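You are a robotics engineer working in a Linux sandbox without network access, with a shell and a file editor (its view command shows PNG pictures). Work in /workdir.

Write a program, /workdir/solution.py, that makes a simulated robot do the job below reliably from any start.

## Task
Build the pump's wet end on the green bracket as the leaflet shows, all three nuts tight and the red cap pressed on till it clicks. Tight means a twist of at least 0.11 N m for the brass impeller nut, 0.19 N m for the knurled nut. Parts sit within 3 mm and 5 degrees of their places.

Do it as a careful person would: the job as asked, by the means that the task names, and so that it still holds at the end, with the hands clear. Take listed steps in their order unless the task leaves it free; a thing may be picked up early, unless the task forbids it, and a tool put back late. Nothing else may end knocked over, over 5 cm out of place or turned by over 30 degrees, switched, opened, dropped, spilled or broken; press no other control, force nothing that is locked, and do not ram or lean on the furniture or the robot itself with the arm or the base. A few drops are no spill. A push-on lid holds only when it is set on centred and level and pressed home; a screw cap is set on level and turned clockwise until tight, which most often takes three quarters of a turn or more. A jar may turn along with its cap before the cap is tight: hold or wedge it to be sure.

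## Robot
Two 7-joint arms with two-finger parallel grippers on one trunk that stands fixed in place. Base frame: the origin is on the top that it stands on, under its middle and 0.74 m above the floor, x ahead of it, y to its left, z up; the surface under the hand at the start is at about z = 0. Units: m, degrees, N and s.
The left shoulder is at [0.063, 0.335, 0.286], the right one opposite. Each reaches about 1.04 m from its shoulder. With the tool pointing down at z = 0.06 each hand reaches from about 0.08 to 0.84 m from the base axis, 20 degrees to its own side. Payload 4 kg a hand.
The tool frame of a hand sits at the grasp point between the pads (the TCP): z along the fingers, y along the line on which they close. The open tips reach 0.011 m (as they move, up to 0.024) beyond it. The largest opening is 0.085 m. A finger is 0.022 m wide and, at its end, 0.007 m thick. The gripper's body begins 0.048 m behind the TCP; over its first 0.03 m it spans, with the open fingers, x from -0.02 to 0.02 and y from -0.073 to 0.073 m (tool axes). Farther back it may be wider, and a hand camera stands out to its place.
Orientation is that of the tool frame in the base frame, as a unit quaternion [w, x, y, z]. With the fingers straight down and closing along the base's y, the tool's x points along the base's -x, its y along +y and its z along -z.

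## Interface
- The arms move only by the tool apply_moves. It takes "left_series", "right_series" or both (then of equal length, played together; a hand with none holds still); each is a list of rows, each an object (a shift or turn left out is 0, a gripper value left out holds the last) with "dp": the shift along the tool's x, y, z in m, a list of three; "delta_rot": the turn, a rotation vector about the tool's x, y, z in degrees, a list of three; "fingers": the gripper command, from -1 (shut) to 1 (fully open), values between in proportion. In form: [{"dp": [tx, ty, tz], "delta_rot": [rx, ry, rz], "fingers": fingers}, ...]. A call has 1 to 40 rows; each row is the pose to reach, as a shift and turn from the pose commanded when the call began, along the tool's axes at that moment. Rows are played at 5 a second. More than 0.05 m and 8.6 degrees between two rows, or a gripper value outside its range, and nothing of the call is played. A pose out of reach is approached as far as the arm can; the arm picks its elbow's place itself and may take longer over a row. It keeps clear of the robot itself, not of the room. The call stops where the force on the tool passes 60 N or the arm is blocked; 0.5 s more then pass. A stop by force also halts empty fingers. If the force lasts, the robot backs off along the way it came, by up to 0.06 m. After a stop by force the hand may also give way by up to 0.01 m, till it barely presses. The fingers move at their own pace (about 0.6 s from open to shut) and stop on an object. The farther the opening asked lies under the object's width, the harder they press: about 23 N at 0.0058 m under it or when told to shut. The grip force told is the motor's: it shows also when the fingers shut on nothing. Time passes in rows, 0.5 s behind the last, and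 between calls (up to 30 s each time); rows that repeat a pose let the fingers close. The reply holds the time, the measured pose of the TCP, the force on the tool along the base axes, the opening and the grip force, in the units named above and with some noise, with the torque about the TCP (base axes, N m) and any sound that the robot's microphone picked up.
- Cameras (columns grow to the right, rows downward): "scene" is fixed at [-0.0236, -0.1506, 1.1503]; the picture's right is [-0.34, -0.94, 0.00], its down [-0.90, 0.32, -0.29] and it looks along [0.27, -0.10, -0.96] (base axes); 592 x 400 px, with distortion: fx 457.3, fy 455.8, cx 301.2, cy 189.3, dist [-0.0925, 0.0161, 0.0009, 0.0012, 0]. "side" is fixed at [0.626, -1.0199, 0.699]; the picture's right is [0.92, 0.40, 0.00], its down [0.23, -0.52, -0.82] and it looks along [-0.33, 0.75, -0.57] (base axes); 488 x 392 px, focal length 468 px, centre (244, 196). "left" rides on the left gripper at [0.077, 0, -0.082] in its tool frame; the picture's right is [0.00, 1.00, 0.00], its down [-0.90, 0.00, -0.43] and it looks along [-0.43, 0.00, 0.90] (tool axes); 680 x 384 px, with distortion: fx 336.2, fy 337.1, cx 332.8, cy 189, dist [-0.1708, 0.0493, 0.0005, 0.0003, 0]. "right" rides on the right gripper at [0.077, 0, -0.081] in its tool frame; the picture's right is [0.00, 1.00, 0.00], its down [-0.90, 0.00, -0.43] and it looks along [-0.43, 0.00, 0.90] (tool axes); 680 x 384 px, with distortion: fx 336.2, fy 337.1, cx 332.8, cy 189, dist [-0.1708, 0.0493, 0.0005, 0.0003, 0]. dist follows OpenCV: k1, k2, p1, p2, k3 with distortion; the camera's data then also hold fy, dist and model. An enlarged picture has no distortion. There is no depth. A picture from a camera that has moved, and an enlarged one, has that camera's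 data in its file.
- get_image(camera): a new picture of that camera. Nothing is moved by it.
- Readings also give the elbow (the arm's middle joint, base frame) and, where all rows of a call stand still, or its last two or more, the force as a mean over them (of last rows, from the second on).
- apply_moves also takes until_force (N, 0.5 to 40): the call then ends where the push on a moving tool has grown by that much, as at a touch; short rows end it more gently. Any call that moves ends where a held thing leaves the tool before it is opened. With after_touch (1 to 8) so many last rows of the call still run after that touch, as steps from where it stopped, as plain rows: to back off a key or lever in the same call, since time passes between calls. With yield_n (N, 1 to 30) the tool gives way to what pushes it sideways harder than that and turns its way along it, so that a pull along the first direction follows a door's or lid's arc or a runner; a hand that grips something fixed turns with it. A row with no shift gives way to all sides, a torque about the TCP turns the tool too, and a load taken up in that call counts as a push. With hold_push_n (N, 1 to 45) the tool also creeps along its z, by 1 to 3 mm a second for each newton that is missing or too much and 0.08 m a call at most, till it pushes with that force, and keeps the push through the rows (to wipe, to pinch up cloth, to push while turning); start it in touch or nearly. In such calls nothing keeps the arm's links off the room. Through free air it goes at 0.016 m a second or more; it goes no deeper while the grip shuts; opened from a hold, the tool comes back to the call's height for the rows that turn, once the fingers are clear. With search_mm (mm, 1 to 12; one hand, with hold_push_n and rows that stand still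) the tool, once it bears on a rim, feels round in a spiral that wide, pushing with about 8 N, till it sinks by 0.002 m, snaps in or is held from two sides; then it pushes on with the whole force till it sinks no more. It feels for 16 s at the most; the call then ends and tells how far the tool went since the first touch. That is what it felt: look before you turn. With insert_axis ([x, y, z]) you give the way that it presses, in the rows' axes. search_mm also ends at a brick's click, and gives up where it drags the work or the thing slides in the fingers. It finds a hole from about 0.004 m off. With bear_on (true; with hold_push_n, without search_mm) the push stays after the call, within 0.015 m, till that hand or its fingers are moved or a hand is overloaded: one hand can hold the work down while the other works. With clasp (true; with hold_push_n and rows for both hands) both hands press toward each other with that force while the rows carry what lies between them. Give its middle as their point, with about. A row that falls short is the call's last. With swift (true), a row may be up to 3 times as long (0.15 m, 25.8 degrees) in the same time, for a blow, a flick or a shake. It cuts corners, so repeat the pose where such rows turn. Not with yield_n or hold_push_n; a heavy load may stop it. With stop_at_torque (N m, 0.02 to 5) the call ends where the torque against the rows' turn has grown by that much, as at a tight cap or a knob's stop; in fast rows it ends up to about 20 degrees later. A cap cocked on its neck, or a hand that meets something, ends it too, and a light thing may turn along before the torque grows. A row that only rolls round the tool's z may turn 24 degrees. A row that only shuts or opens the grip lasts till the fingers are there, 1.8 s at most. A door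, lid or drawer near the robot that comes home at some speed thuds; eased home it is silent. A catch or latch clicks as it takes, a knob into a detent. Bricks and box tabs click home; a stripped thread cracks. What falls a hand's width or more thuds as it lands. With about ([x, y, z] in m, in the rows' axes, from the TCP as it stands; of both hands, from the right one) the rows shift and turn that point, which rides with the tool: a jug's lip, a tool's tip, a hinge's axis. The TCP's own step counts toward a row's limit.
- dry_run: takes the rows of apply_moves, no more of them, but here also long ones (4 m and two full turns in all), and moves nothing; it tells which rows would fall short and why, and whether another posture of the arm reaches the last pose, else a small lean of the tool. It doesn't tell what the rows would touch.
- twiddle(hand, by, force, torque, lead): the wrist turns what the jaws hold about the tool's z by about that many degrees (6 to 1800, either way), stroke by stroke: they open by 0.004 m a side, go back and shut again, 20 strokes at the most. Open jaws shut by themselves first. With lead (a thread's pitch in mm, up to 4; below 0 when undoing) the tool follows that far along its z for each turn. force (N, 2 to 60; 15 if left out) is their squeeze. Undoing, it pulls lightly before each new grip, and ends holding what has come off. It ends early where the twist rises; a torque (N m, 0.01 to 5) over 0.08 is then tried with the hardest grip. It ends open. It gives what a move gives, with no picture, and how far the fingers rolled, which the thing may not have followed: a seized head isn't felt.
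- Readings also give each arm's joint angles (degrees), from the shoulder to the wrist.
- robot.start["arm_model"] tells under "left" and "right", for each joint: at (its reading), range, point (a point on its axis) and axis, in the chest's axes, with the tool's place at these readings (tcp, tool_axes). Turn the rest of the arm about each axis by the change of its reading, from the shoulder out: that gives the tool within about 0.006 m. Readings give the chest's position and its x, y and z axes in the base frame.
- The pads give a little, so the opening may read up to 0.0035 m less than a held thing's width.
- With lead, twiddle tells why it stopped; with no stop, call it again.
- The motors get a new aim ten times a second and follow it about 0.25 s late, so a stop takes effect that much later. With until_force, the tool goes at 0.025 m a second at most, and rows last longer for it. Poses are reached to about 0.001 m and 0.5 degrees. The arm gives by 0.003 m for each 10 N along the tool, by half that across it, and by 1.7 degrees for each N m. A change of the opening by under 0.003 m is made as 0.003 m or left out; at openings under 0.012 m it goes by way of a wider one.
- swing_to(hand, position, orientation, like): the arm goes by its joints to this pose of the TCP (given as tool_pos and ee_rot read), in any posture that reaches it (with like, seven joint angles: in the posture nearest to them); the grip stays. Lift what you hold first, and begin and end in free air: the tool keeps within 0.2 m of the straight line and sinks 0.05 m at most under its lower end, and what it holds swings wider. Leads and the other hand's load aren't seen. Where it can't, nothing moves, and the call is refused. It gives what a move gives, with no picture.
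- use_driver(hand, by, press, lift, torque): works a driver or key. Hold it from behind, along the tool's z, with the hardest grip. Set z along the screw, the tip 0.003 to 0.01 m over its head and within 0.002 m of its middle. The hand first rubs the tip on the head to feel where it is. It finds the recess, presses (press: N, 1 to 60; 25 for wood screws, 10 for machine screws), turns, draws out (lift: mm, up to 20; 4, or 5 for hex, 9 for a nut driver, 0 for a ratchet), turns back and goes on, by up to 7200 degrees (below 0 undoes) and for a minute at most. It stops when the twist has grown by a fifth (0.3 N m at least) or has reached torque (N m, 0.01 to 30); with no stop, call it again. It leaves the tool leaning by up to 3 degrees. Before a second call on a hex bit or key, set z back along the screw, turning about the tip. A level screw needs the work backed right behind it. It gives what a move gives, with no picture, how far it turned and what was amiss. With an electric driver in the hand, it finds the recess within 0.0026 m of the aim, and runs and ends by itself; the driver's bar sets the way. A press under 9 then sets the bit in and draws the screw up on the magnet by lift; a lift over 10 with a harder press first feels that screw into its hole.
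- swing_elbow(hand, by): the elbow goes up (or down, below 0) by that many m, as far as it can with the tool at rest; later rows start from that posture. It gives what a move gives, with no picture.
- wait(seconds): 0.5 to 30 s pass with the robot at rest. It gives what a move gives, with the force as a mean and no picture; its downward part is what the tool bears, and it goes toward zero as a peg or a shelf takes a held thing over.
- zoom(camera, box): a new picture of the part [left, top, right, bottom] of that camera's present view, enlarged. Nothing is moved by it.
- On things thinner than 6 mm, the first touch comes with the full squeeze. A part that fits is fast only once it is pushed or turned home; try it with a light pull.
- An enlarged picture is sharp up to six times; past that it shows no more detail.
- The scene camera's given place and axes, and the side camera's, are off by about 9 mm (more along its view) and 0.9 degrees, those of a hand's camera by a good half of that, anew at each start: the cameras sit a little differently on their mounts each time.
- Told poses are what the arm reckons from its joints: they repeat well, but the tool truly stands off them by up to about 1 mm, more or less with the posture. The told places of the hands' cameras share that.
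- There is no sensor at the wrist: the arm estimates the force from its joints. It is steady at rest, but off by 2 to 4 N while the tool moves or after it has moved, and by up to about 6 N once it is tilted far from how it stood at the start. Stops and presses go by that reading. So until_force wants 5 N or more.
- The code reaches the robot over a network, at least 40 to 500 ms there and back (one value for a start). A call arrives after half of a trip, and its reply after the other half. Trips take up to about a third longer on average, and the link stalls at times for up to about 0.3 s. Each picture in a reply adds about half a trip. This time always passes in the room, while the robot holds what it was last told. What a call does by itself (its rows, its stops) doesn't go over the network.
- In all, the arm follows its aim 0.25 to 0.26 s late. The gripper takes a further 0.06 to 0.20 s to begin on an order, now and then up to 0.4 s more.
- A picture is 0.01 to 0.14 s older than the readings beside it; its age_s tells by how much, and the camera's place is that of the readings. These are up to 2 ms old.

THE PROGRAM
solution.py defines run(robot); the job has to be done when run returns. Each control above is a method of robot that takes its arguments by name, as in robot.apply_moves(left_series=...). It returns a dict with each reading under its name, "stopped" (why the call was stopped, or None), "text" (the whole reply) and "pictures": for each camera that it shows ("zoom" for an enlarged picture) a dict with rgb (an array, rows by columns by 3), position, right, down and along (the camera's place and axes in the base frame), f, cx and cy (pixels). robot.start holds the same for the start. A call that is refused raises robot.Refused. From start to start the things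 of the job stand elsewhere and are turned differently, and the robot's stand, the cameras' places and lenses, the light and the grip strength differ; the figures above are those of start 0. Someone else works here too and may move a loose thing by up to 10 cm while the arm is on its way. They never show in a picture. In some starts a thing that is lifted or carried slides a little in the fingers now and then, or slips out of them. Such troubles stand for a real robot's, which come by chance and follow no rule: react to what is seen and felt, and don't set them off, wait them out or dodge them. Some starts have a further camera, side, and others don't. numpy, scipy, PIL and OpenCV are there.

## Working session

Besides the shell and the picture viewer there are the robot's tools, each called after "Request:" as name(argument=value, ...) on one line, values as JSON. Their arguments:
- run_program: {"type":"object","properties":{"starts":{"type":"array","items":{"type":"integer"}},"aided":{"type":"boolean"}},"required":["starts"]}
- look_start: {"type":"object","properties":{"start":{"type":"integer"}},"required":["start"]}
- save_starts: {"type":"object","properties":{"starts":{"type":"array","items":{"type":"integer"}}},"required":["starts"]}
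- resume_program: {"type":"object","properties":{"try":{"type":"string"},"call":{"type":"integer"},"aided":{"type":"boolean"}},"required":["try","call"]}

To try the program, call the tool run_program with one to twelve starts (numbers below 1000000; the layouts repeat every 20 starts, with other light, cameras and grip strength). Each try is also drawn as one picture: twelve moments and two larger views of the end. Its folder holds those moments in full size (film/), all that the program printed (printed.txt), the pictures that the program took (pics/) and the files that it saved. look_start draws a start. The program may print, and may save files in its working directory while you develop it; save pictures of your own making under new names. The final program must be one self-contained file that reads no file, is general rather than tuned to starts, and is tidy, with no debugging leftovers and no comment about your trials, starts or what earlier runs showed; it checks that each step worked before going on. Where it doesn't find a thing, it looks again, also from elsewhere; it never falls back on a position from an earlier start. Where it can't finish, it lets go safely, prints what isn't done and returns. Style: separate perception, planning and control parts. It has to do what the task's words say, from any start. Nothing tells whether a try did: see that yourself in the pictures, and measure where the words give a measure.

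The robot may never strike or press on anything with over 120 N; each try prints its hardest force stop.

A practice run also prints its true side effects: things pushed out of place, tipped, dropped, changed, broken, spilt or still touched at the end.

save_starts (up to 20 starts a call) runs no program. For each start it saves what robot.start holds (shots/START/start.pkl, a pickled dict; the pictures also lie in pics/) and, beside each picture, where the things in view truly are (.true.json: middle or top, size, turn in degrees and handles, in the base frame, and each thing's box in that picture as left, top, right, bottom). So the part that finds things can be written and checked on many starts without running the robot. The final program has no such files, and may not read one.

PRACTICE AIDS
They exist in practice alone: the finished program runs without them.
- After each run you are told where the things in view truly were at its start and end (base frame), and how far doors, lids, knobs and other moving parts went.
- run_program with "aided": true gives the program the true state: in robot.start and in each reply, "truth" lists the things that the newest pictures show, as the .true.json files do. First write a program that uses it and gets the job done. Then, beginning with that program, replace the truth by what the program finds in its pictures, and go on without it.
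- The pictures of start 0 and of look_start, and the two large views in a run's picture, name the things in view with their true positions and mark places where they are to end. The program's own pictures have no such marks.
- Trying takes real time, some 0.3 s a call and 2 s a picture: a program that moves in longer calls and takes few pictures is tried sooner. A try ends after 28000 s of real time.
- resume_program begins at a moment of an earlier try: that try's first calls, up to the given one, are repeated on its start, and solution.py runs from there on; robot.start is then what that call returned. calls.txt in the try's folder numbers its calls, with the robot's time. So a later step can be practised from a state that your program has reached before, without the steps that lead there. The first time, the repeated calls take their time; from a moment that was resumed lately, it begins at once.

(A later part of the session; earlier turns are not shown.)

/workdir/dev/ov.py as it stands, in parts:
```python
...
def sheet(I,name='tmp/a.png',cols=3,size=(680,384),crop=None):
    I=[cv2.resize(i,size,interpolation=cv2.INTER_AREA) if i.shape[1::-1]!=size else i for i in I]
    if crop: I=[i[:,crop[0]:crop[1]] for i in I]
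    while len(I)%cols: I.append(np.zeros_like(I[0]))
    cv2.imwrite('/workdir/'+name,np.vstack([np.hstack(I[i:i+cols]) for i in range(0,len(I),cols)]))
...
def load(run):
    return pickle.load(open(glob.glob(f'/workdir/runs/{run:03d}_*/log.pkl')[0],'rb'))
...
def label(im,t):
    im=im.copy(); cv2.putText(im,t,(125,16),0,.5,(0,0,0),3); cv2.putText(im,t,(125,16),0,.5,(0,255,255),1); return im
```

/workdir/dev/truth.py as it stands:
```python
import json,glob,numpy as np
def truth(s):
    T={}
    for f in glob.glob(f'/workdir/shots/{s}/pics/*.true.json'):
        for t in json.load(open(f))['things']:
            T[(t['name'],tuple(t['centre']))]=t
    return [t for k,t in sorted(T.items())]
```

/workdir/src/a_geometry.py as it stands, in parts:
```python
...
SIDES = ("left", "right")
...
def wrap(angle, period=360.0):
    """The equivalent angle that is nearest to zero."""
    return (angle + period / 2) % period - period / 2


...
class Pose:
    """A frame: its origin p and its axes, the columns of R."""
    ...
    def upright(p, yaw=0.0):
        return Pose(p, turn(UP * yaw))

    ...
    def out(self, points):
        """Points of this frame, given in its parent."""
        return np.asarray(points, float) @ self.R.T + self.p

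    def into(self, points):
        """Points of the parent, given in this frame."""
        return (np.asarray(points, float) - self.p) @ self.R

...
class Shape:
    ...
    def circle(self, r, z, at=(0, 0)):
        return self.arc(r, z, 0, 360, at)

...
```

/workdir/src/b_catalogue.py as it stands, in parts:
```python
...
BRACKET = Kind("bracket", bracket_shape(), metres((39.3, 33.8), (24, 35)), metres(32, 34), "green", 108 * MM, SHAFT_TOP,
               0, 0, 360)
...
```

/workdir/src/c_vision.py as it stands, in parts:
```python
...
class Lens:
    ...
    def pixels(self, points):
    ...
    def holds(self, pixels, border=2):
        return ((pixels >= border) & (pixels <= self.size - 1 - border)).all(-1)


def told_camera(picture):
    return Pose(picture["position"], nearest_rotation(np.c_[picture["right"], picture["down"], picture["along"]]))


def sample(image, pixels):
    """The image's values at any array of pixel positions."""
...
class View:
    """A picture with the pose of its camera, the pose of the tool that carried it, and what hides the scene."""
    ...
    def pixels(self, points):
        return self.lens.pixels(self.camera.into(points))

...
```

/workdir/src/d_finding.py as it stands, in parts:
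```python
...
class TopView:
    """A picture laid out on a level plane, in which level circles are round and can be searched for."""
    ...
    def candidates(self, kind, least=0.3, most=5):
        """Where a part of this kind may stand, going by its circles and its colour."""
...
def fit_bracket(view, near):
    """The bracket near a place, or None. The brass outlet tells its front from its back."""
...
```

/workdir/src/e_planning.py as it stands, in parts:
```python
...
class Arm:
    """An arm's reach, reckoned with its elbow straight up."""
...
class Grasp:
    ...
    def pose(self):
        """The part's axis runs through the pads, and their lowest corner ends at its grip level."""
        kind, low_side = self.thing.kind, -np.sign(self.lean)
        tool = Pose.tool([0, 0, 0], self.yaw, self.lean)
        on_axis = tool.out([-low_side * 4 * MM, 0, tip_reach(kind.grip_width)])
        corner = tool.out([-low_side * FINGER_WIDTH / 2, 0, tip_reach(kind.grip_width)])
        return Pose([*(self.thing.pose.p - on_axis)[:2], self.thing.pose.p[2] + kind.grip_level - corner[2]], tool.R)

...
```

View /workdir/tmp/a.png

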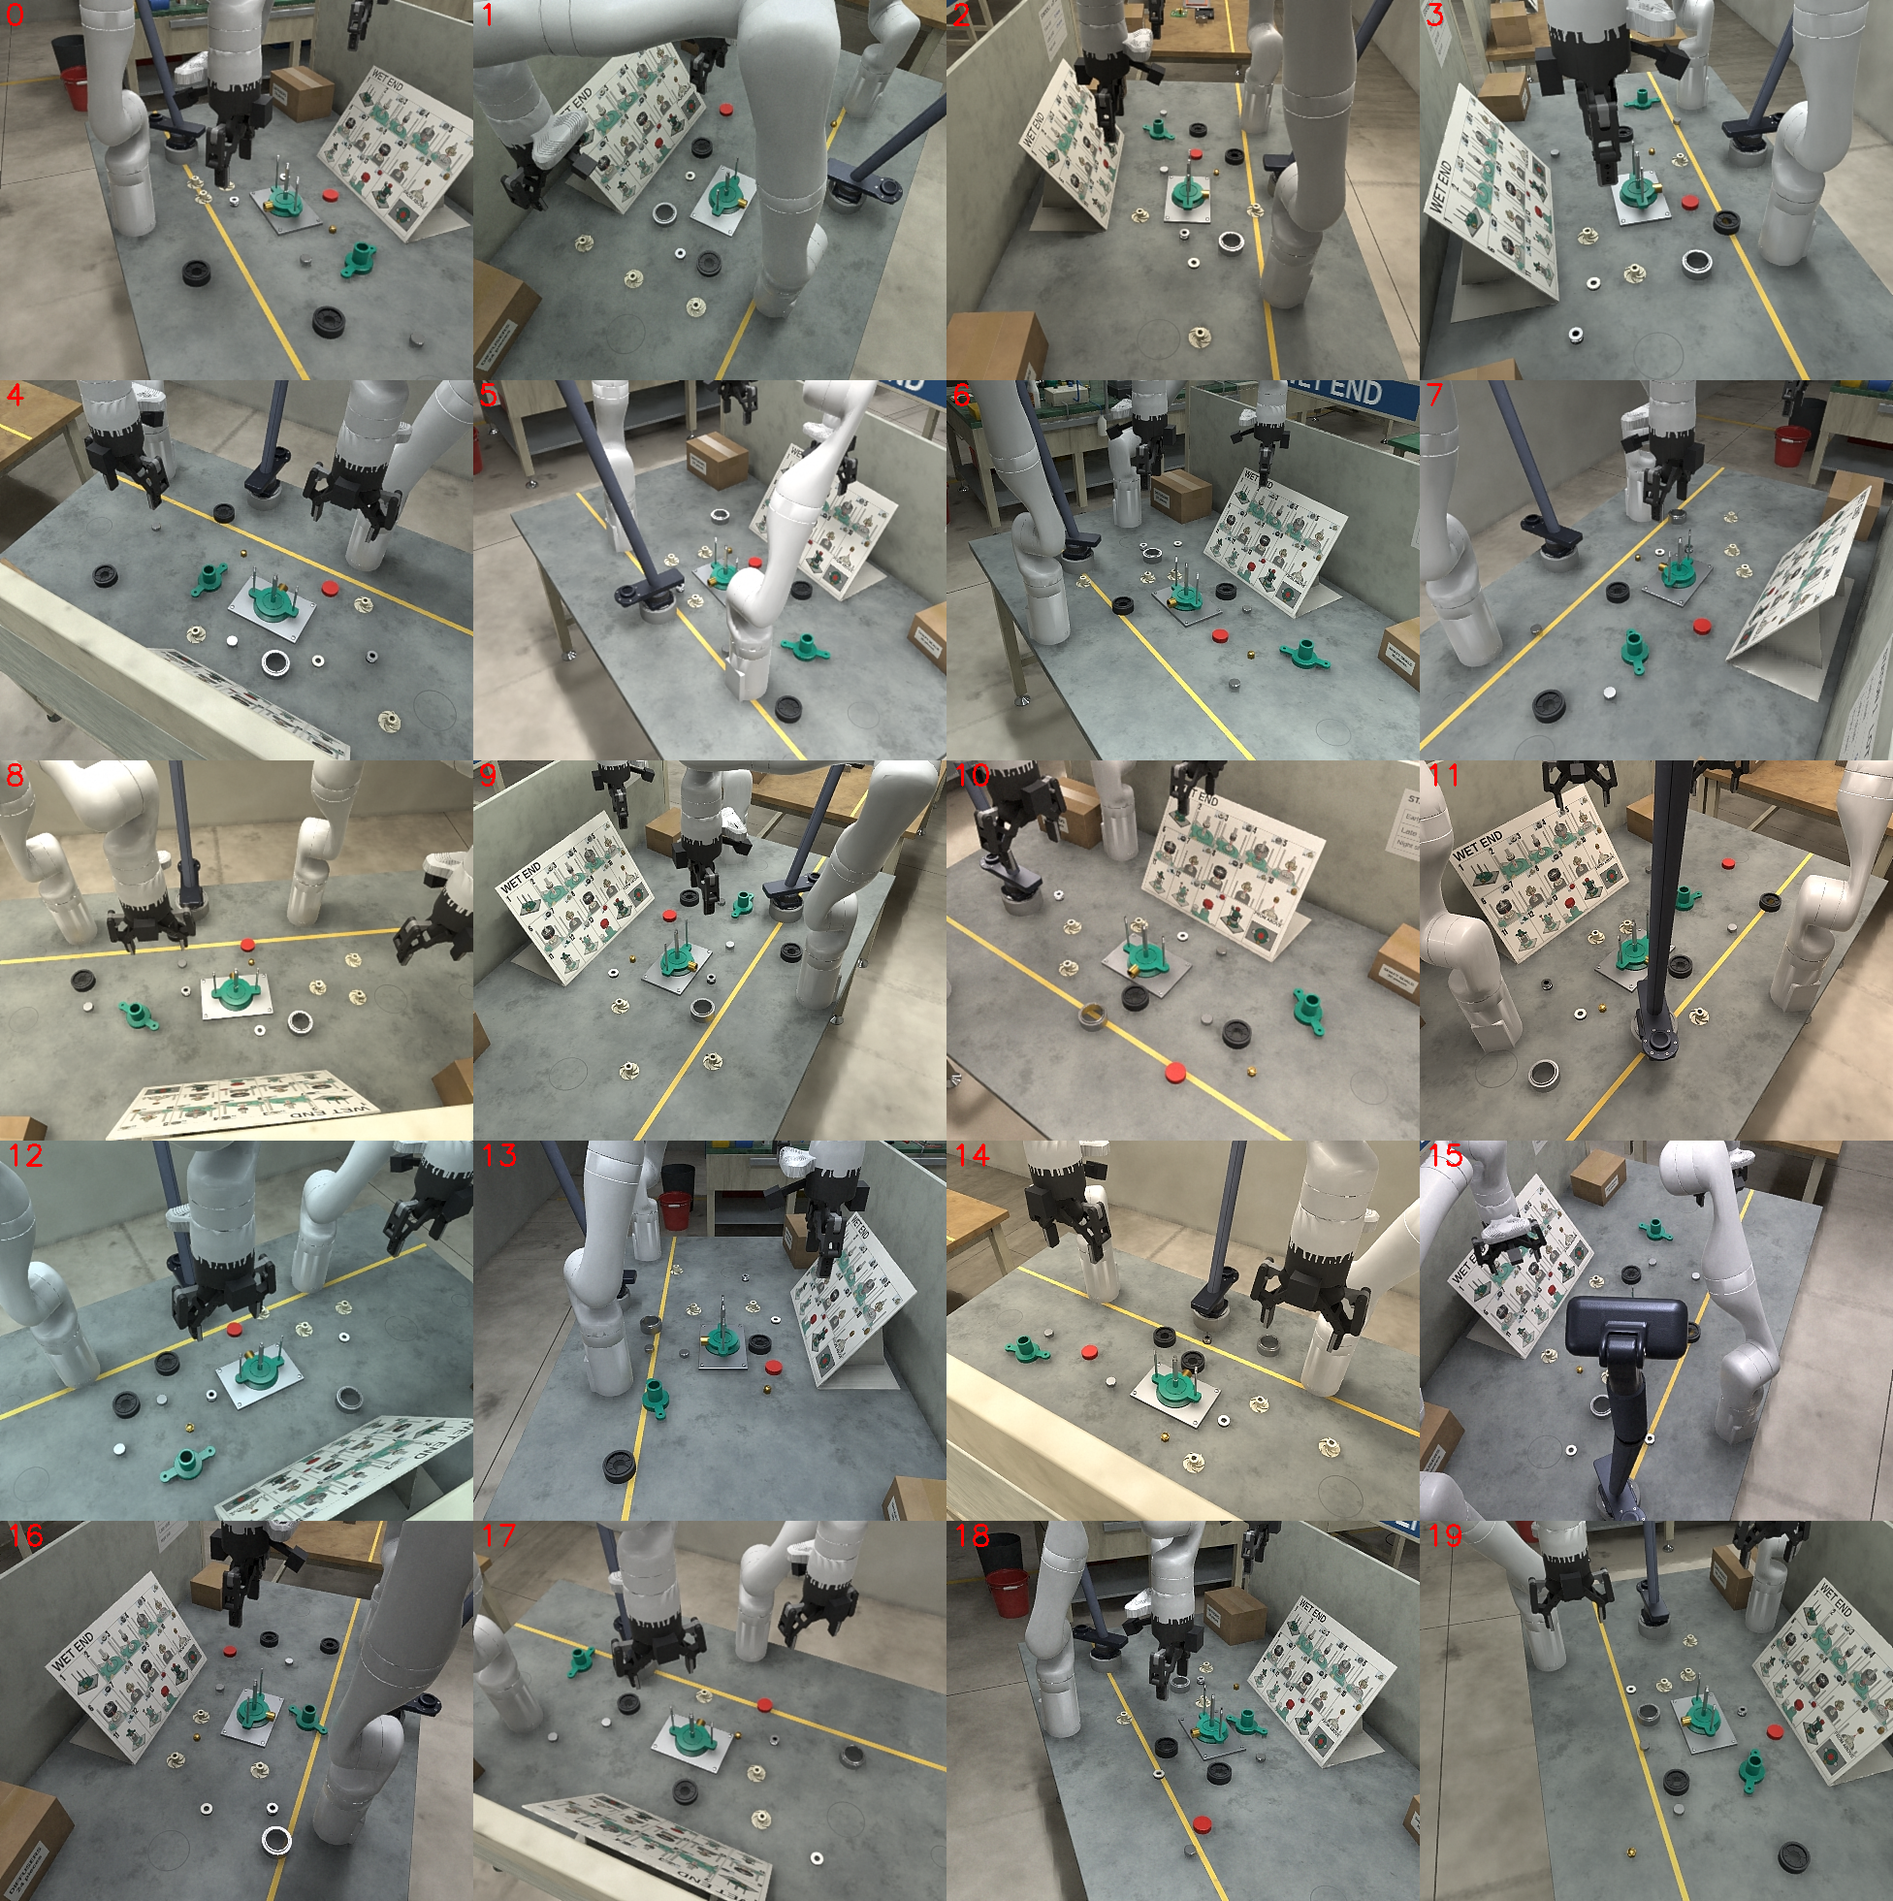

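```bash
cd /workdir && python - <<'E'
import cv2,numpy as np,glob
I=[]
for s in (20,26,29,30):
    f=sorted(glob.glob(f'runs/011_start{s}/film/*.png'))[-1]
    im=cv2.imread(f); print(im.shape); I.append(cv2.resize(im,(800,int(800*im.shape[0]/im.shape[1]))))
cv2.imwrite('tmp/a.png',np.vstack([np.hstack(I[:2]),np.hstack(I[2:])]))
E
python - <<'E'
import sys; sys.path.insert(0,'/workdir/dev')
from truth import truth
import json
for t in truth(0): print(t)
print(open('/workdir/shots/0/pics/000_scene.true.json').read()[-600:])
E
```

```text
(400, 640, 3)
(400, 640, 3)
(400, 640, 3)
(400, 640, 3)
{'name': 'brass impeller nut', 'centre': [0.5, -0.164, 0.008], 'size': [0.016, 0.018, 0.016], 'yaw': 28.0, 'tilt': 0, 'foot_top_z': [0.0, 0.017], 'box': [185, 117, 199, 131]}
{'name': 'ceramic seal ring', 'centre': [0.322, 0.008, 0.005], 'size': [0.026, 0.026, 0.009], 'yaw': -22.0, 'tilt': 0, 'foot_top_z': [0.0, 0.009], 'box': [294, -24, 317, -1]}
{'name': 'diffuser ring', 'centre': [0.275, -0.426, 0.013], 'size': [0.06, 0.06, 0.025], 'yaw': 15.0, 'tilt': 0, 'foot_top_z': [0.0, 0.025]}
{'name': 'diffuser ring', 'centre': [0.56, -0.439, 0.013], 'size': [0.06, 0.06, 0.025], 'yaw': 135.0, 'tilt': 0, 'foot_top_z': [0.0, 0.025], 'box': [25, 144, 67, 183]}
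{'name': 'impeller', 'centre': [0.108, -0.118, 0.011], 'size': [0.044, 0.044, 0.022], 'yaw': -21.0, 'tilt': 0, 'foot_top_z': [0.0, 0.022]}
{'name': 'impeller', 'centre': [0.16, -0.17, 0.011], 'size': [0.044, 0.044, 0.022], 'yaw': 139.0, 'tilt': 0, 'foot_top_z': [0.0, 0.022]}
{'name': 'impeller', 'centre': [0.19, -0.092, 0.011], 'size': [0.044, 0.044, 0.022], 'yaw': -131.0, 'tilt': 0, 'foot_top_z': [0.0, 0.022]}
{'name': 'inlet cover', 'centre': [0.58, -0.253, 0.027], 'size': [0.126, 0.06, 0.054], 'yaw': 70.0, 'tilt': 0, 'foot_top_z': [0.0, 0.054], 'box': [109, 153, 185, 196]}
{'name': 'knurled nut', 'centre': [0.472, -0.293, 0.009], 'size': [0.024, 0.025, 0.017], 'yaw': 126.0, 'tilt': 0, 'foot_top_z': [0.0, 0.017], 'box': [99, 100, 119, 118]}
{'name': 'knurled nut', 'centre': [0.715, -0.413, 0.009], 'size': [0.024, 0.025, 0.017], 'yaw': -132.0, 'tilt': 0, 'foot_top_z': [0.0, 0.017], 'box': [79, 234, 95, 248]}
{'name': 'leaflet', 'centre': [0.586, 0.077, 0.133], 'size': [0.42, 0.193, 0.265], 'yaw': -46.0, 'tilt': 0, 'foot_top_z': [0.0, 0.265], 'box': [226, 30, 605, 403]}
{'name': 'red dust cap', 'centre': [0.461, -0.031, 0.008], 'size': [0.041, 0.041, 0.015], 'yaw': 44.0, 'tilt': 0, 'foot_top_z': [0.0, 0.015], 'box': [264, 79, 295, 112]}
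{'name': 'spring seal', 'centre': [0.243, -0.159, 0.008], 'size': [0.024, 0.024, 0.016], 'yaw': 63.0, 'tilt': 0, 'foot_top_z': [0.0, 0.017]}
{'name': 'steel seal chamber', 'centre': [0.12, 0.189, 0.014], 'size': [0.06, 0.06, 0.027], 'yaw': 18.0, 'tilt': 0, 'foot_top_z': [0.0, 0.027]}
, 0.017], "yaw": -132.0, "tilt": 0, "foot_top_z": [0.0, 0.017], "box": [293, 50, 302, 60]}, {"name": "knurled nut", "centre": [0.472, -0.293, 0.009], "size": [0.024, 0.025, 0.017], "yaw": 126.0, "tilt": 0, "foot_top_z": [0.0, 0.017], "box": [281, 133, 290, 143]}, {"name": "red dust cap", "centre": [0.461, -0.031, 0.008], "size": [0.041, 0.041, 0.015], "yaw": 44.0, "tilt": 0, "foot_top_z": [0.0, 0.015], "box": [187, 165, 203, 180]}, {"name": "leaflet", "centre": [0.586, 0.077, 0.133], "size": [0.42, 0.193, 0.265], "yaw": -46.0, "tilt": 0, "foot_top_z": [0.0, 0.265], "box": [36, 20, 215, 227]}]}
```

View /workdir/tmp/a.png

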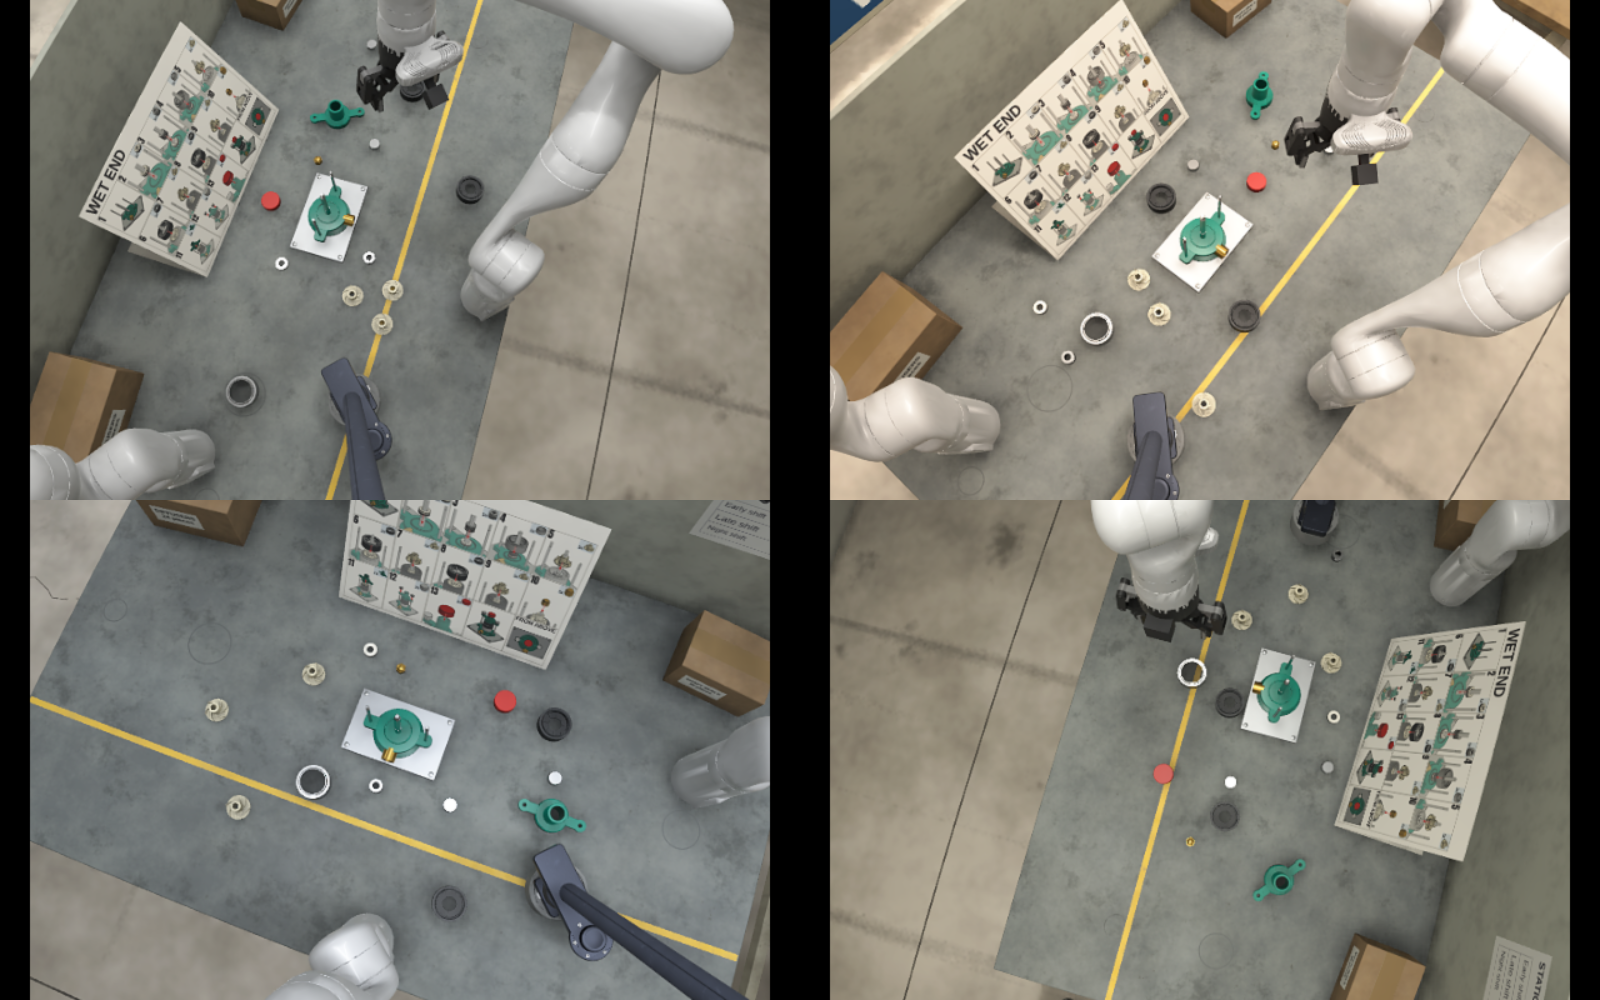

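```bash
cd /workdir && cat > dev/w1.py <<'E'
exec(open('/workdir/dev/ov.py').read())
sys.path.insert(0,'/workdir/dev')
from truth import truth
I=[]
for s in map(int,sys.argv[2:]):
    st=pickle.load(open(f'/workdir/shots/{s}/start.pkl','rb'))
    L=[t for t in truth(s) if t['name']=='leaflet'][0]
    LP=Pose.upright([*L['centre'][:2],0],L['yaw'])
    arms={k:Arm(st,k) for k in SIDES}
    print(s,L['centre'],L['yaw'],{k:(LP.into(a.shoulder)[:2].round(2).tolist(), LP.into(st[k+'_tool_pos']).round(2).tolist()) for k,a in arms.items()})
    p=st['pictures'][sys.argv[1]]; v=View(p,told_camera(p)); im=cv2.resize(v.rgb[:,:,::-1],None,fx=1.5,fy=1.5)
    def line(a,b,c):
        P=LP.out(np.linspace(a,b,100)); P=P[v.camera.into(P)[:,2]>.05]
        if len(P)>1: cv2.polylines(im,[(v.pixels(P)*1.5).astype(np.int32)],False,c,1,cv2.LINE_AA)
    for z,c in ((0,(0,0,255)),(.4,(0,255,0)),(.5,(255,0,0)),(.6,(0,255,255))): line((-.8,.12,z),(.8,.12,z),c)
    for x in (-.8,.8): line((x,.12,0),(x,.12,.6),(255,0,255)); line((x,.12,0),(x,-.7,0),(255,0,255))
    line((-.8,-.7,0),(.8,-.7,0),(255,0,255))
    I.append(label(im,str(s)))
sheet(I,cols=3,size=I[0].shape[1::-1])
E
python dev/w1.py side 0 3 5 6 9 16 7 13 11
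```

```text
0 [0.586, 0.077, 0.133] -46.0 {'left': ([-0.55, -0.2], [-0.06, -0.12, 0.39]), 'right': ([-0.07, -0.66], [0.24, -0.52, 0.32])}
3 [0.62, 0.151, 0.133] -90.0 {'left': ([-0.18, -0.56], [-0.31, -0.2, 0.4]), 'right': ([0.48, -0.56], [0.09, -0.25, 0.3])}
5 [0.532, -0.03, 0.133] -89.0 {'left': ([-0.37, -0.47], [-0.18, -0.18, 0.43]), 'right': ([0.29, -0.48], [0.1, -0.09, 0.32])}
6 [0.579, 0.084, 0.133] -45.0 {'left': ([-0.54, -0.19], [0.01, -0.06, 0.33]), 'right': ([-0.07, -0.66], [0.02, -0.41, 0.4])}
9 [0.581, -0.098, 0.133] -136.0 {'left': ([0.08, -0.67], [-0.11, -0.45, 0.37]), 'right': ([0.54, -0.19], [0.12, -0.08, 0.33])}
16 [0.629, 0.136, 0.133] -91.0 {'left': ([-0.18, -0.57], [-0.06, -0.31, 0.4]), 'right': ([0.48, -0.56], [0.25, -0.26, 0.37])}
7 [0.626, 0.125, 0.133] -89.0 {'left': ([-0.21, -0.56], [-0.32, -0.18, 0.37]), 'right': ([0.44, -0.57], [0.17, -0.26, 0.32])}
13 [0.633, -0.143, 0.133] -90.0 {'left': ([-0.47, -0.57], [-0.19, -0.18, 0.42]), 'right': ([0.19, -0.57], [0.27, -0.17, 0.37])}
11 [0.462, 0.216, 0.133] -47.0 {'left': ([-0.36, -0.22], [0.02, -0.15, 0.36]), 'right': ([0.13, -0.67], [0.27, -0.32, 0.34])}
```

View /workdir/tmp/a.png

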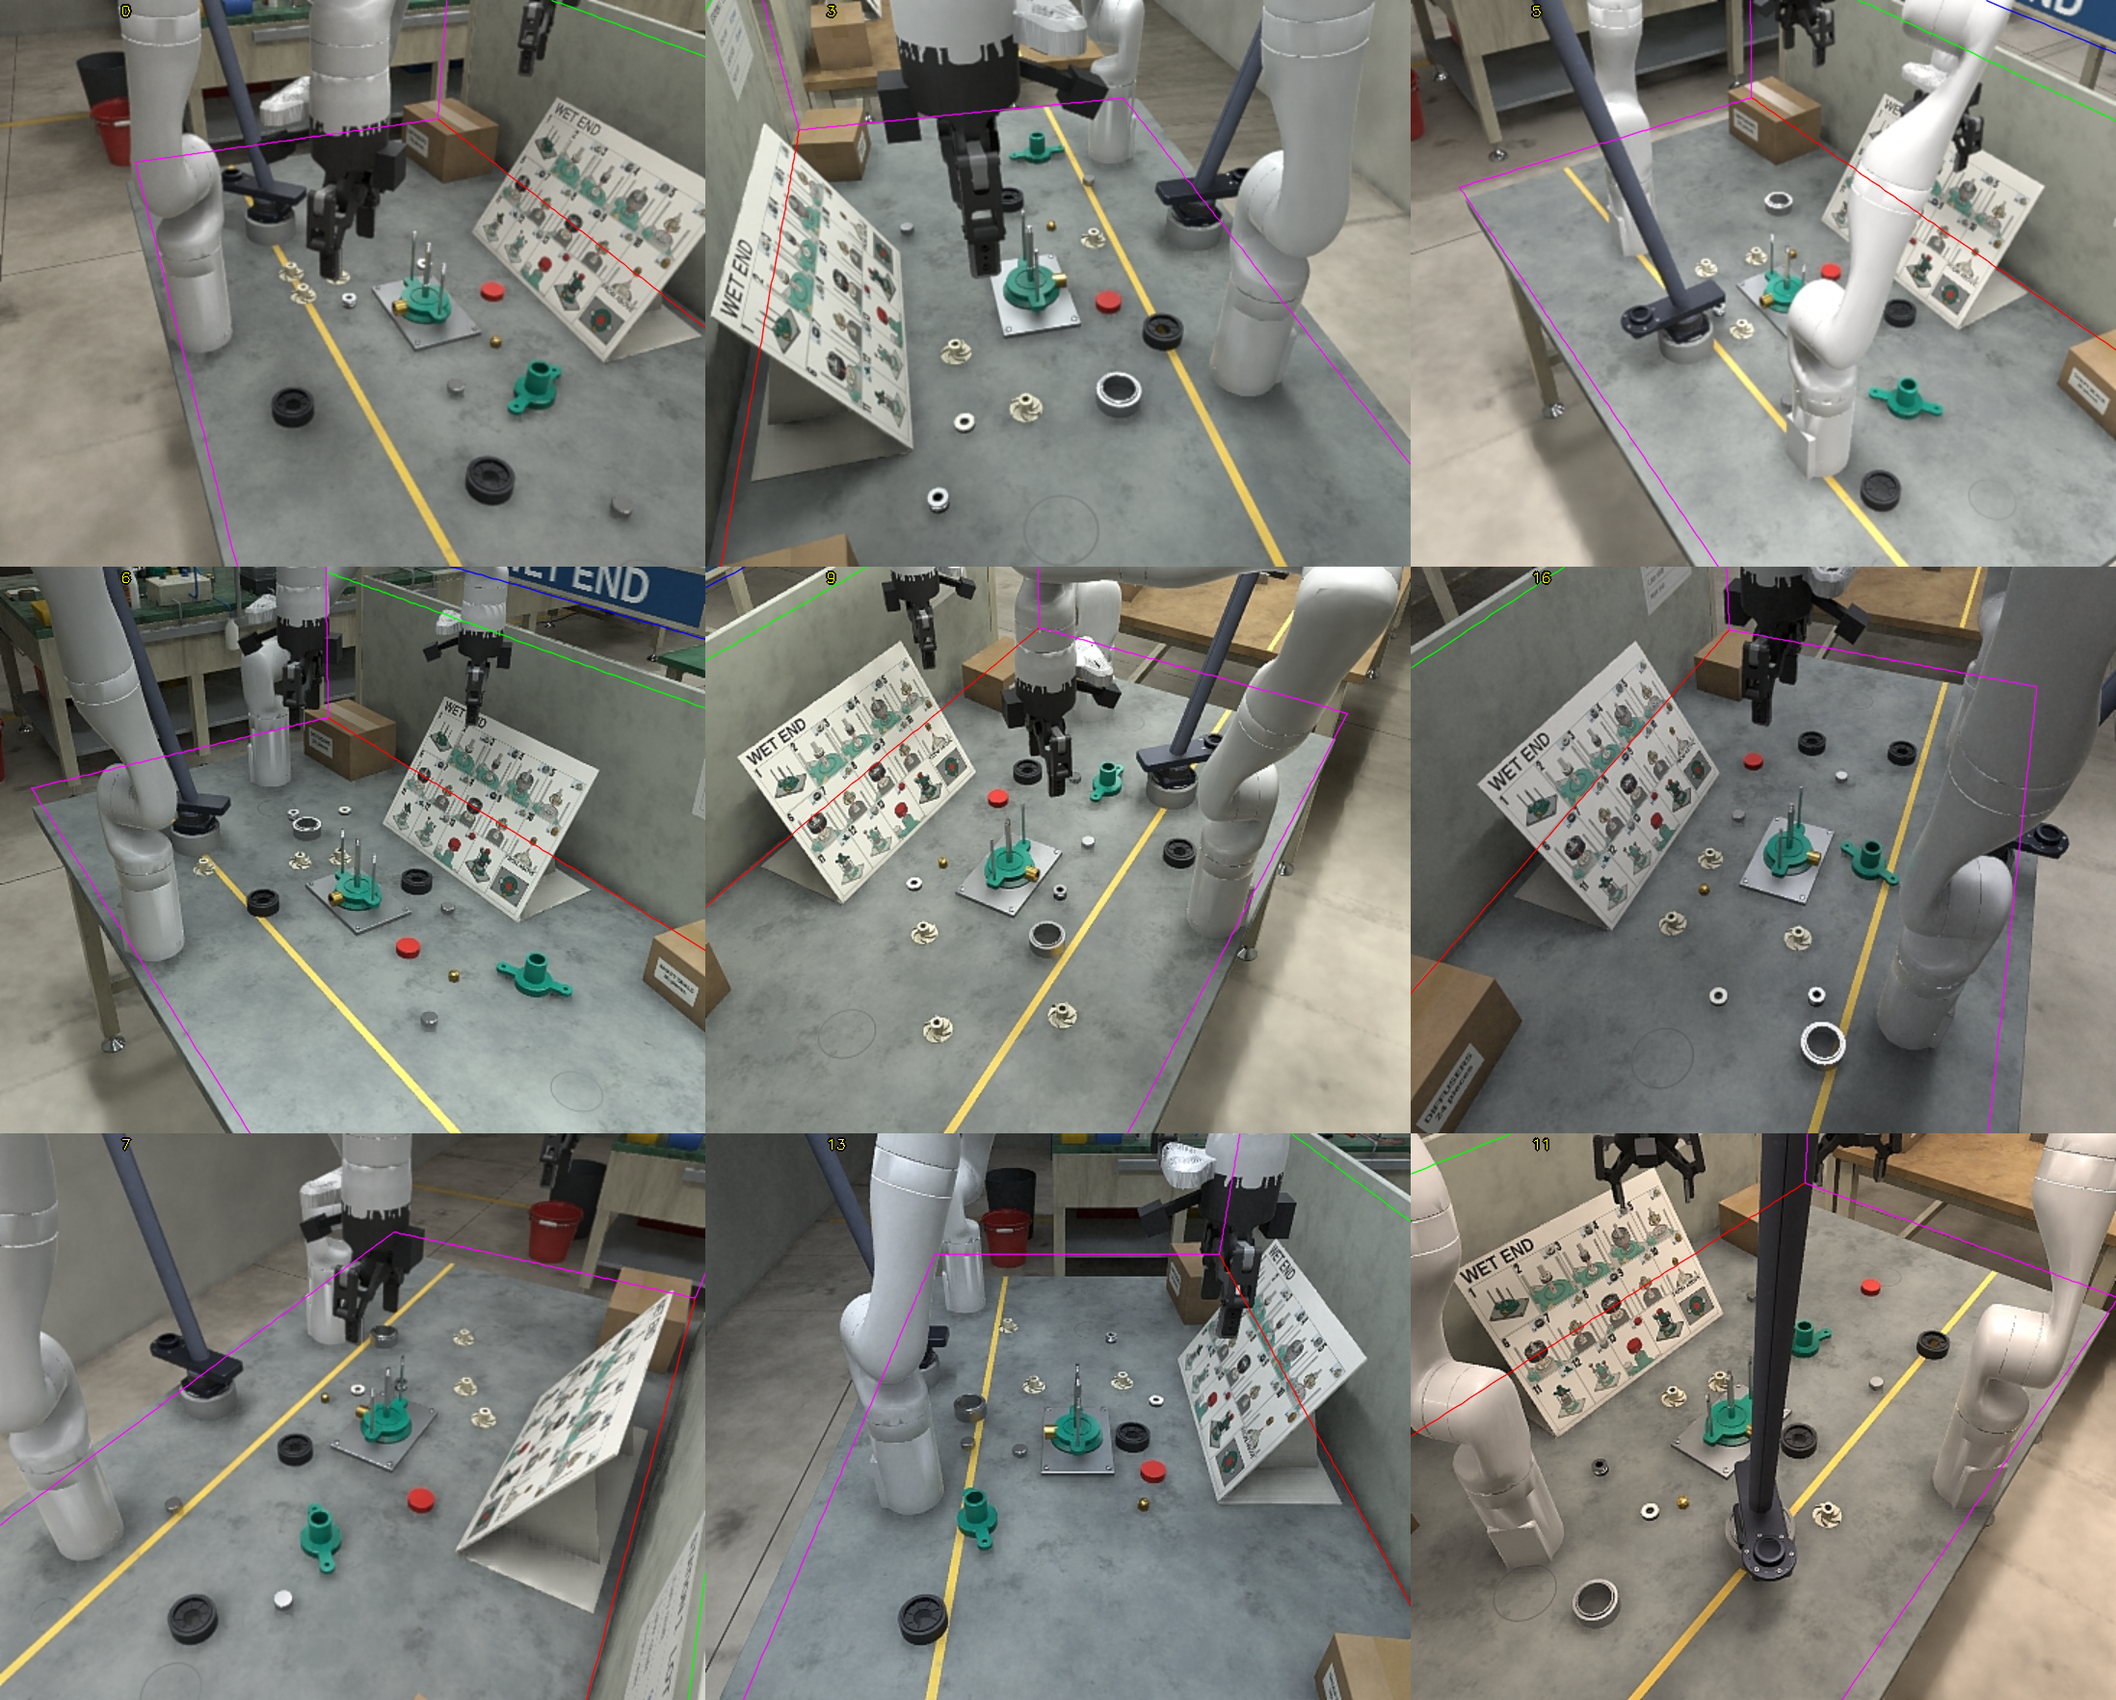

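```bash
cd /workdir && cat > dev/w2.py <<'E'
exec(open('/workdir/dev/ov.py').read())
sys.path.insert(0,'/workdir/dev')
from truth import truth
import time
allp=[]
for s in range(20):
    st=pickle.load(open(f'/workdir/shots/{s}/start.pkl','rb'))
    T=truth(s)
    L=[t for t in T if t['name']=='leaflet'][0]
    LP=Pose.upright([*L['centre'][:2],0],L['yaw'])
    arms={k:Arm(st,k) for k in SIDES}
    if s==0: print(arms['left'].limits.tolist())
    P=st['pictures']; V={k:View(p,told_camera(p)) for k,p in P.items()}
    t=time.time(); res={}
    for k,v in V.items():
        if k=='side': continue
        f=[fit_bracket(v,n.pose) for n in TopView(v).candidates(BRACKET,.2,3)]; f=[x for x in f if x]
        if f:
            b=max(f,key=lambda x:x.score); res[k]=(LP.into(b.pose.p)[:2].round(2).tolist(),round(wrap(b.pose.yaw-L['yaw'])),round(b.score,2))
    pts=np.array([LP.into(t['centre'])[:2] for t in T if t['name']!='leaflet']); allp.append(pts)
    print(s,L['yaw'],[LP.into(a.shoulder)[:2].round(2).tolist() for k,a in arms.items()],'tcp',[LP.into(st[k+'_tool_pos']).round(2).tolist() for k in SIDES],len(pts),res)
A=np.vstack(allp); print(A.min(0),A.max(0))
im=np.full((450,800,3),255,np.uint8)
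for p in A: cv2.circle(im,(int(400+p[0]*500),int(60-p[1]*500)),3,(0,0,255),-1)
cv2.rectangle(im,(400-105,60-48),(400+105,60+48),(0,0,0))
cv2.imwrite('/workdir/tmp/a.png',im)
E
python dev/w2.py
```

```text
[[-175.0, 175.0], [-126.0, 126.0], [-175.0, 175.0], [2.0, 145.0], [-175.0, 175.0], [-117.0, 117.0], [-175.0, 175.0]]
0 -46.0 [[-0.55, -0.2], [-0.07, -0.66]] tcp [[-0.06, -0.12, 0.39], [0.24, -0.52, 0.32]] 13 {'scene': ([-0.03, -0.3], 1, 0.52), 'right': ([-0.01, -0.3], 1, 0.63), 'left': ([-0.0, -0.3], 1, 0.56)}
1 -93.0 [[-0.21, -0.52], [0.45, -0.49]] tcp [[-0.34, -0.15, 0.38], [0.07, -0.19, 0.3]] 14 {'scene': ([-0.07, -0.29], 2, 0.5)}
2 -88.0 [[-0.38, -0.5], [0.28, -0.52]] tcp [[-0.25, -0.16, 0.34], [0.09, -0.22, 0.4]] 13 {'scene': ([-0.09, -0.31], -2, 0.53)}
3 -90.0 [[-0.18, -0.56], [0.48, -0.56]] tcp [[-0.31, -0.2, 0.4], [0.09, -0.25, 0.3]] 14 {'scene': ([0.06, -0.29], 0, 0.52), 'right': ([0.05, -0.3], 0, 0.71)}
4 -89.0 [[-0.07, -0.56], [0.59, -0.57]] tcp [[-0.05, -0.29, 0.37], [0.29, -0.17, 0.38]] 13 {'scene': ([0.08, -0.32], -1, 0.5), 'left': ([0.06, -0.31], -1, 0.67)}
5 -89.0 [[-0.37, -0.47], [0.29, -0.48]] tcp [[-0.18, -0.18, 0.43], [0.1, -0.09, 0.32]] 13 {}
6 -45.0 [[-0.54, -0.19], [-0.07, -0.66]] tcp [[0.01, -0.06, 0.33], [0.02, -0.41, 0.4]] 13 {'scene': ([-0.0, -0.31], -1, 0.52), 'right': ([0.0, -0.29], 0, 0.69)}
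7 -89.0 [[-0.21, -0.56], [0.44, -0.57]] tcp [[-0.32, -0.18, 0.37], [0.17, -0.26, 0.32]] 14 {'scene': ([0.04, -0.32], -1, 0.55), 'right': ([0.02, -0.31], -1, 0.63)}
8 -90.0 [[-0.25, -0.57], [0.41, -0.57]] tcp [[-0.33, -0.15, 0.37], [0.13, -0.26, 0.32]] 14 {'scene': ([-0.03, -0.32], 0, 0.55), 'right': ([-0.02, -0.31], -1, 0.59)}
9 -136.0 [[0.08, -0.67], [0.54, -0.19]] tcp [[-0.11, -0.45, 0.37], [0.12, -0.08, 0.33]] 13 {'scene': ([-0.0, -0.3], 1, 0.54), 'right': ([-0.01, -0.31], 1, 0.55), 'left': ([-0.01, -0.3], 1, 0.55)}
10 -4.0 [[-0.37, -0.0], [-0.33, -0.66]] tcp [[0.0, -0.13, 0.36], [-0.06, -0.47, 0.41]] 13 {'scene': ([-0.0, -0.27], 3, 0.44), 'right': ([-0.01, -0.3], 4, 0.56), 'left': ([-0.02, -0.29], 4, 0.7)}
11 -47.0 [[-0.36, -0.22], [0.13, -0.67]] tcp [[0.02, -0.15, 0.36], [0.27, -0.32, 0.34]] 13 {'scene': ([-0.02, -0.3], 1, 0.55)}
12 -90.0 [[-0.3, -0.53], [0.36, -0.53]] tcp [[-0.25, -0.22, 0.4], [0.11, -0.22, 0.39]] 13 {'scene': ([-0.0, -0.31], 0, 0.5)}
13 -90.0 [[-0.47, -0.57], [0.19, -0.57]] tcp [[-0.19, -0.18, 0.42], [0.27, -0.17, 0.37]] 13 {'scene': ([0.08, -0.3], -1, 0.51)}
14 -89.0 [[-0.28, -0.51], [0.38, -0.52]] tcp [[-0.25, -0.22, 0.4], [0.13, -0.21, 0.42]] 13 {'scene': ([-0.01, -0.31], -1, 0.53), 'left': ([-0.0, -0.3], -1, 0.68)}
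15 -46.0 [[-0.66, -0.22], [-0.18, -0.67]] tcp [[-0.17, -0.13, 0.36], [0.25, -0.46, 0.32]] 13 {'scene': ([0.01, -0.3], 0, 0.55), 'right': ([-0.02, -0.3], 1, 0.62), 'left': ([-0.02, -0.31], 1, 0.68)}
16 -91.0 [[-0.18, -0.57], [0.48, -0.56]] tcp [[-0.06, -0.31, 0.4], [0.25, -0.26, 0.37]] 13 {'scene': ([0.05, -0.29], 1, 0.5), 'right': ([0.05, -0.31], 1, 0.55), 'left': ([0.04, -0.31], 1, 0.6)}
17 -135.0 [[0.05, -0.67], [0.51, -0.2]] tcp [[-0.14, -0.43, 0.35], [0.06, -0.2, 0.39]] 13 {'scene': ([0.07, -0.33], 0, 0.55), 'right': ([0.07, -0.3], 0, 0.69), 'left': ([0.07, -0.31], 0, 0.59)}
18 -46.0 [[-0.65, -0.21], [-0.17, -0.67]] tcp [[-0.12, -0.16, 0.41], [0.21, -0.48, 0.34]] 13 {'scene': ([0.02, -0.31], 1, 0.6), 'right': ([-0.0, -0.31], 1, 0.52), 'left': ([-0.0, -0.3], 1, 0.61)}
19 1.0 [[-0.38, 0.01], [-0.4, -0.65]] tcp [[-0.1, -0.19, 0.42], [-0.07, -0.58, 0.37]] 13 {'scene': ([-0.07, -0.31], -1, 0.57), 'right': ([-0.05, -0.3], -1, 0.55), 'left': ([-0.05, -0.31], -1, 0.58)}
[-0.58 -0.57] [0.5  0.02]
```

View /workdir/tmp/a.png

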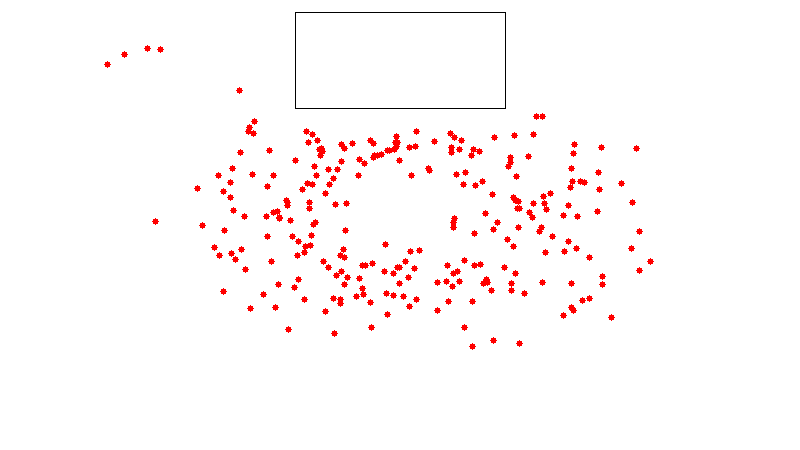

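```bash
cd /workdir && cat > dev/w3.py <<'E'
exec(open('/workdir/dev/ov.py').read())
sys.path.insert(0,'/workdir/dev')
from truth import truth
I=[]
for s in range(20):
    st=pickle.load(open(f'/workdir/shots/{s}/start.pkl','rb'))
    T=truth(s)
    L=[t for t in T if t['name']=='leaflet'][0]
    LP=Pose.upright([*L['centre'][:2],0],L['yaw'])
    for t in T:
        if 'carton' in t['name'] or 'box' in t['name']: print(s,t['name'],LP.into(t['centre']).round(3),t['size'],wrap(t['yaw']-L['yaw']))
    out=[]
    for k in ('scene','side'):
        p=st['pictures'][k]; v=View(p,told_camera(p))
        xs,ys=np.arange(-.8,.8,.0035),np.arange(.2,-.25,-.0035)
        G=np.stack(np.meshgrid(xs,ys,[0.09]),-1)[:,:,0]
        px=v.pixels(LP.out(G)); im=sample(v.rgb,px)*v.lens.holds(px)[...,None]
        im=np.ascontiguousarray(im[:,:,::-1]).astype(np.uint8)
        for x in (-.6,-.4,.4,.6): cv2.line(im,(int((x+.8)/.0035),0),(int((x+.8)/.0035),200),(255,0,255))
        for y in (.1,0,-.1): cv2.line(im,(0,int((.2-y)/.0035)),(500,int((.2-y)/.0035)),(255,0,255))
        I.append(label(im,str(s)))
sheet(I,cols=4,size=I[0].shape[1::-1])
E
python dev/w3.py
```

```text
1 diffuser carton [-0.58 -0.01  0.06] [0.2, 0.14, 0.12] 7.0
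3 diffuser carton [-0.48  0.02  0.06] [0.2, 0.14, 0.12] 4.0
7 diffuser carton [-0.51  0.02  0.06] [0.2, 0.14, 0.12] 3.0
8 diffuser carton [-0.55  0.01  0.06] [0.2, 0.14, 0.12] 4.0
```

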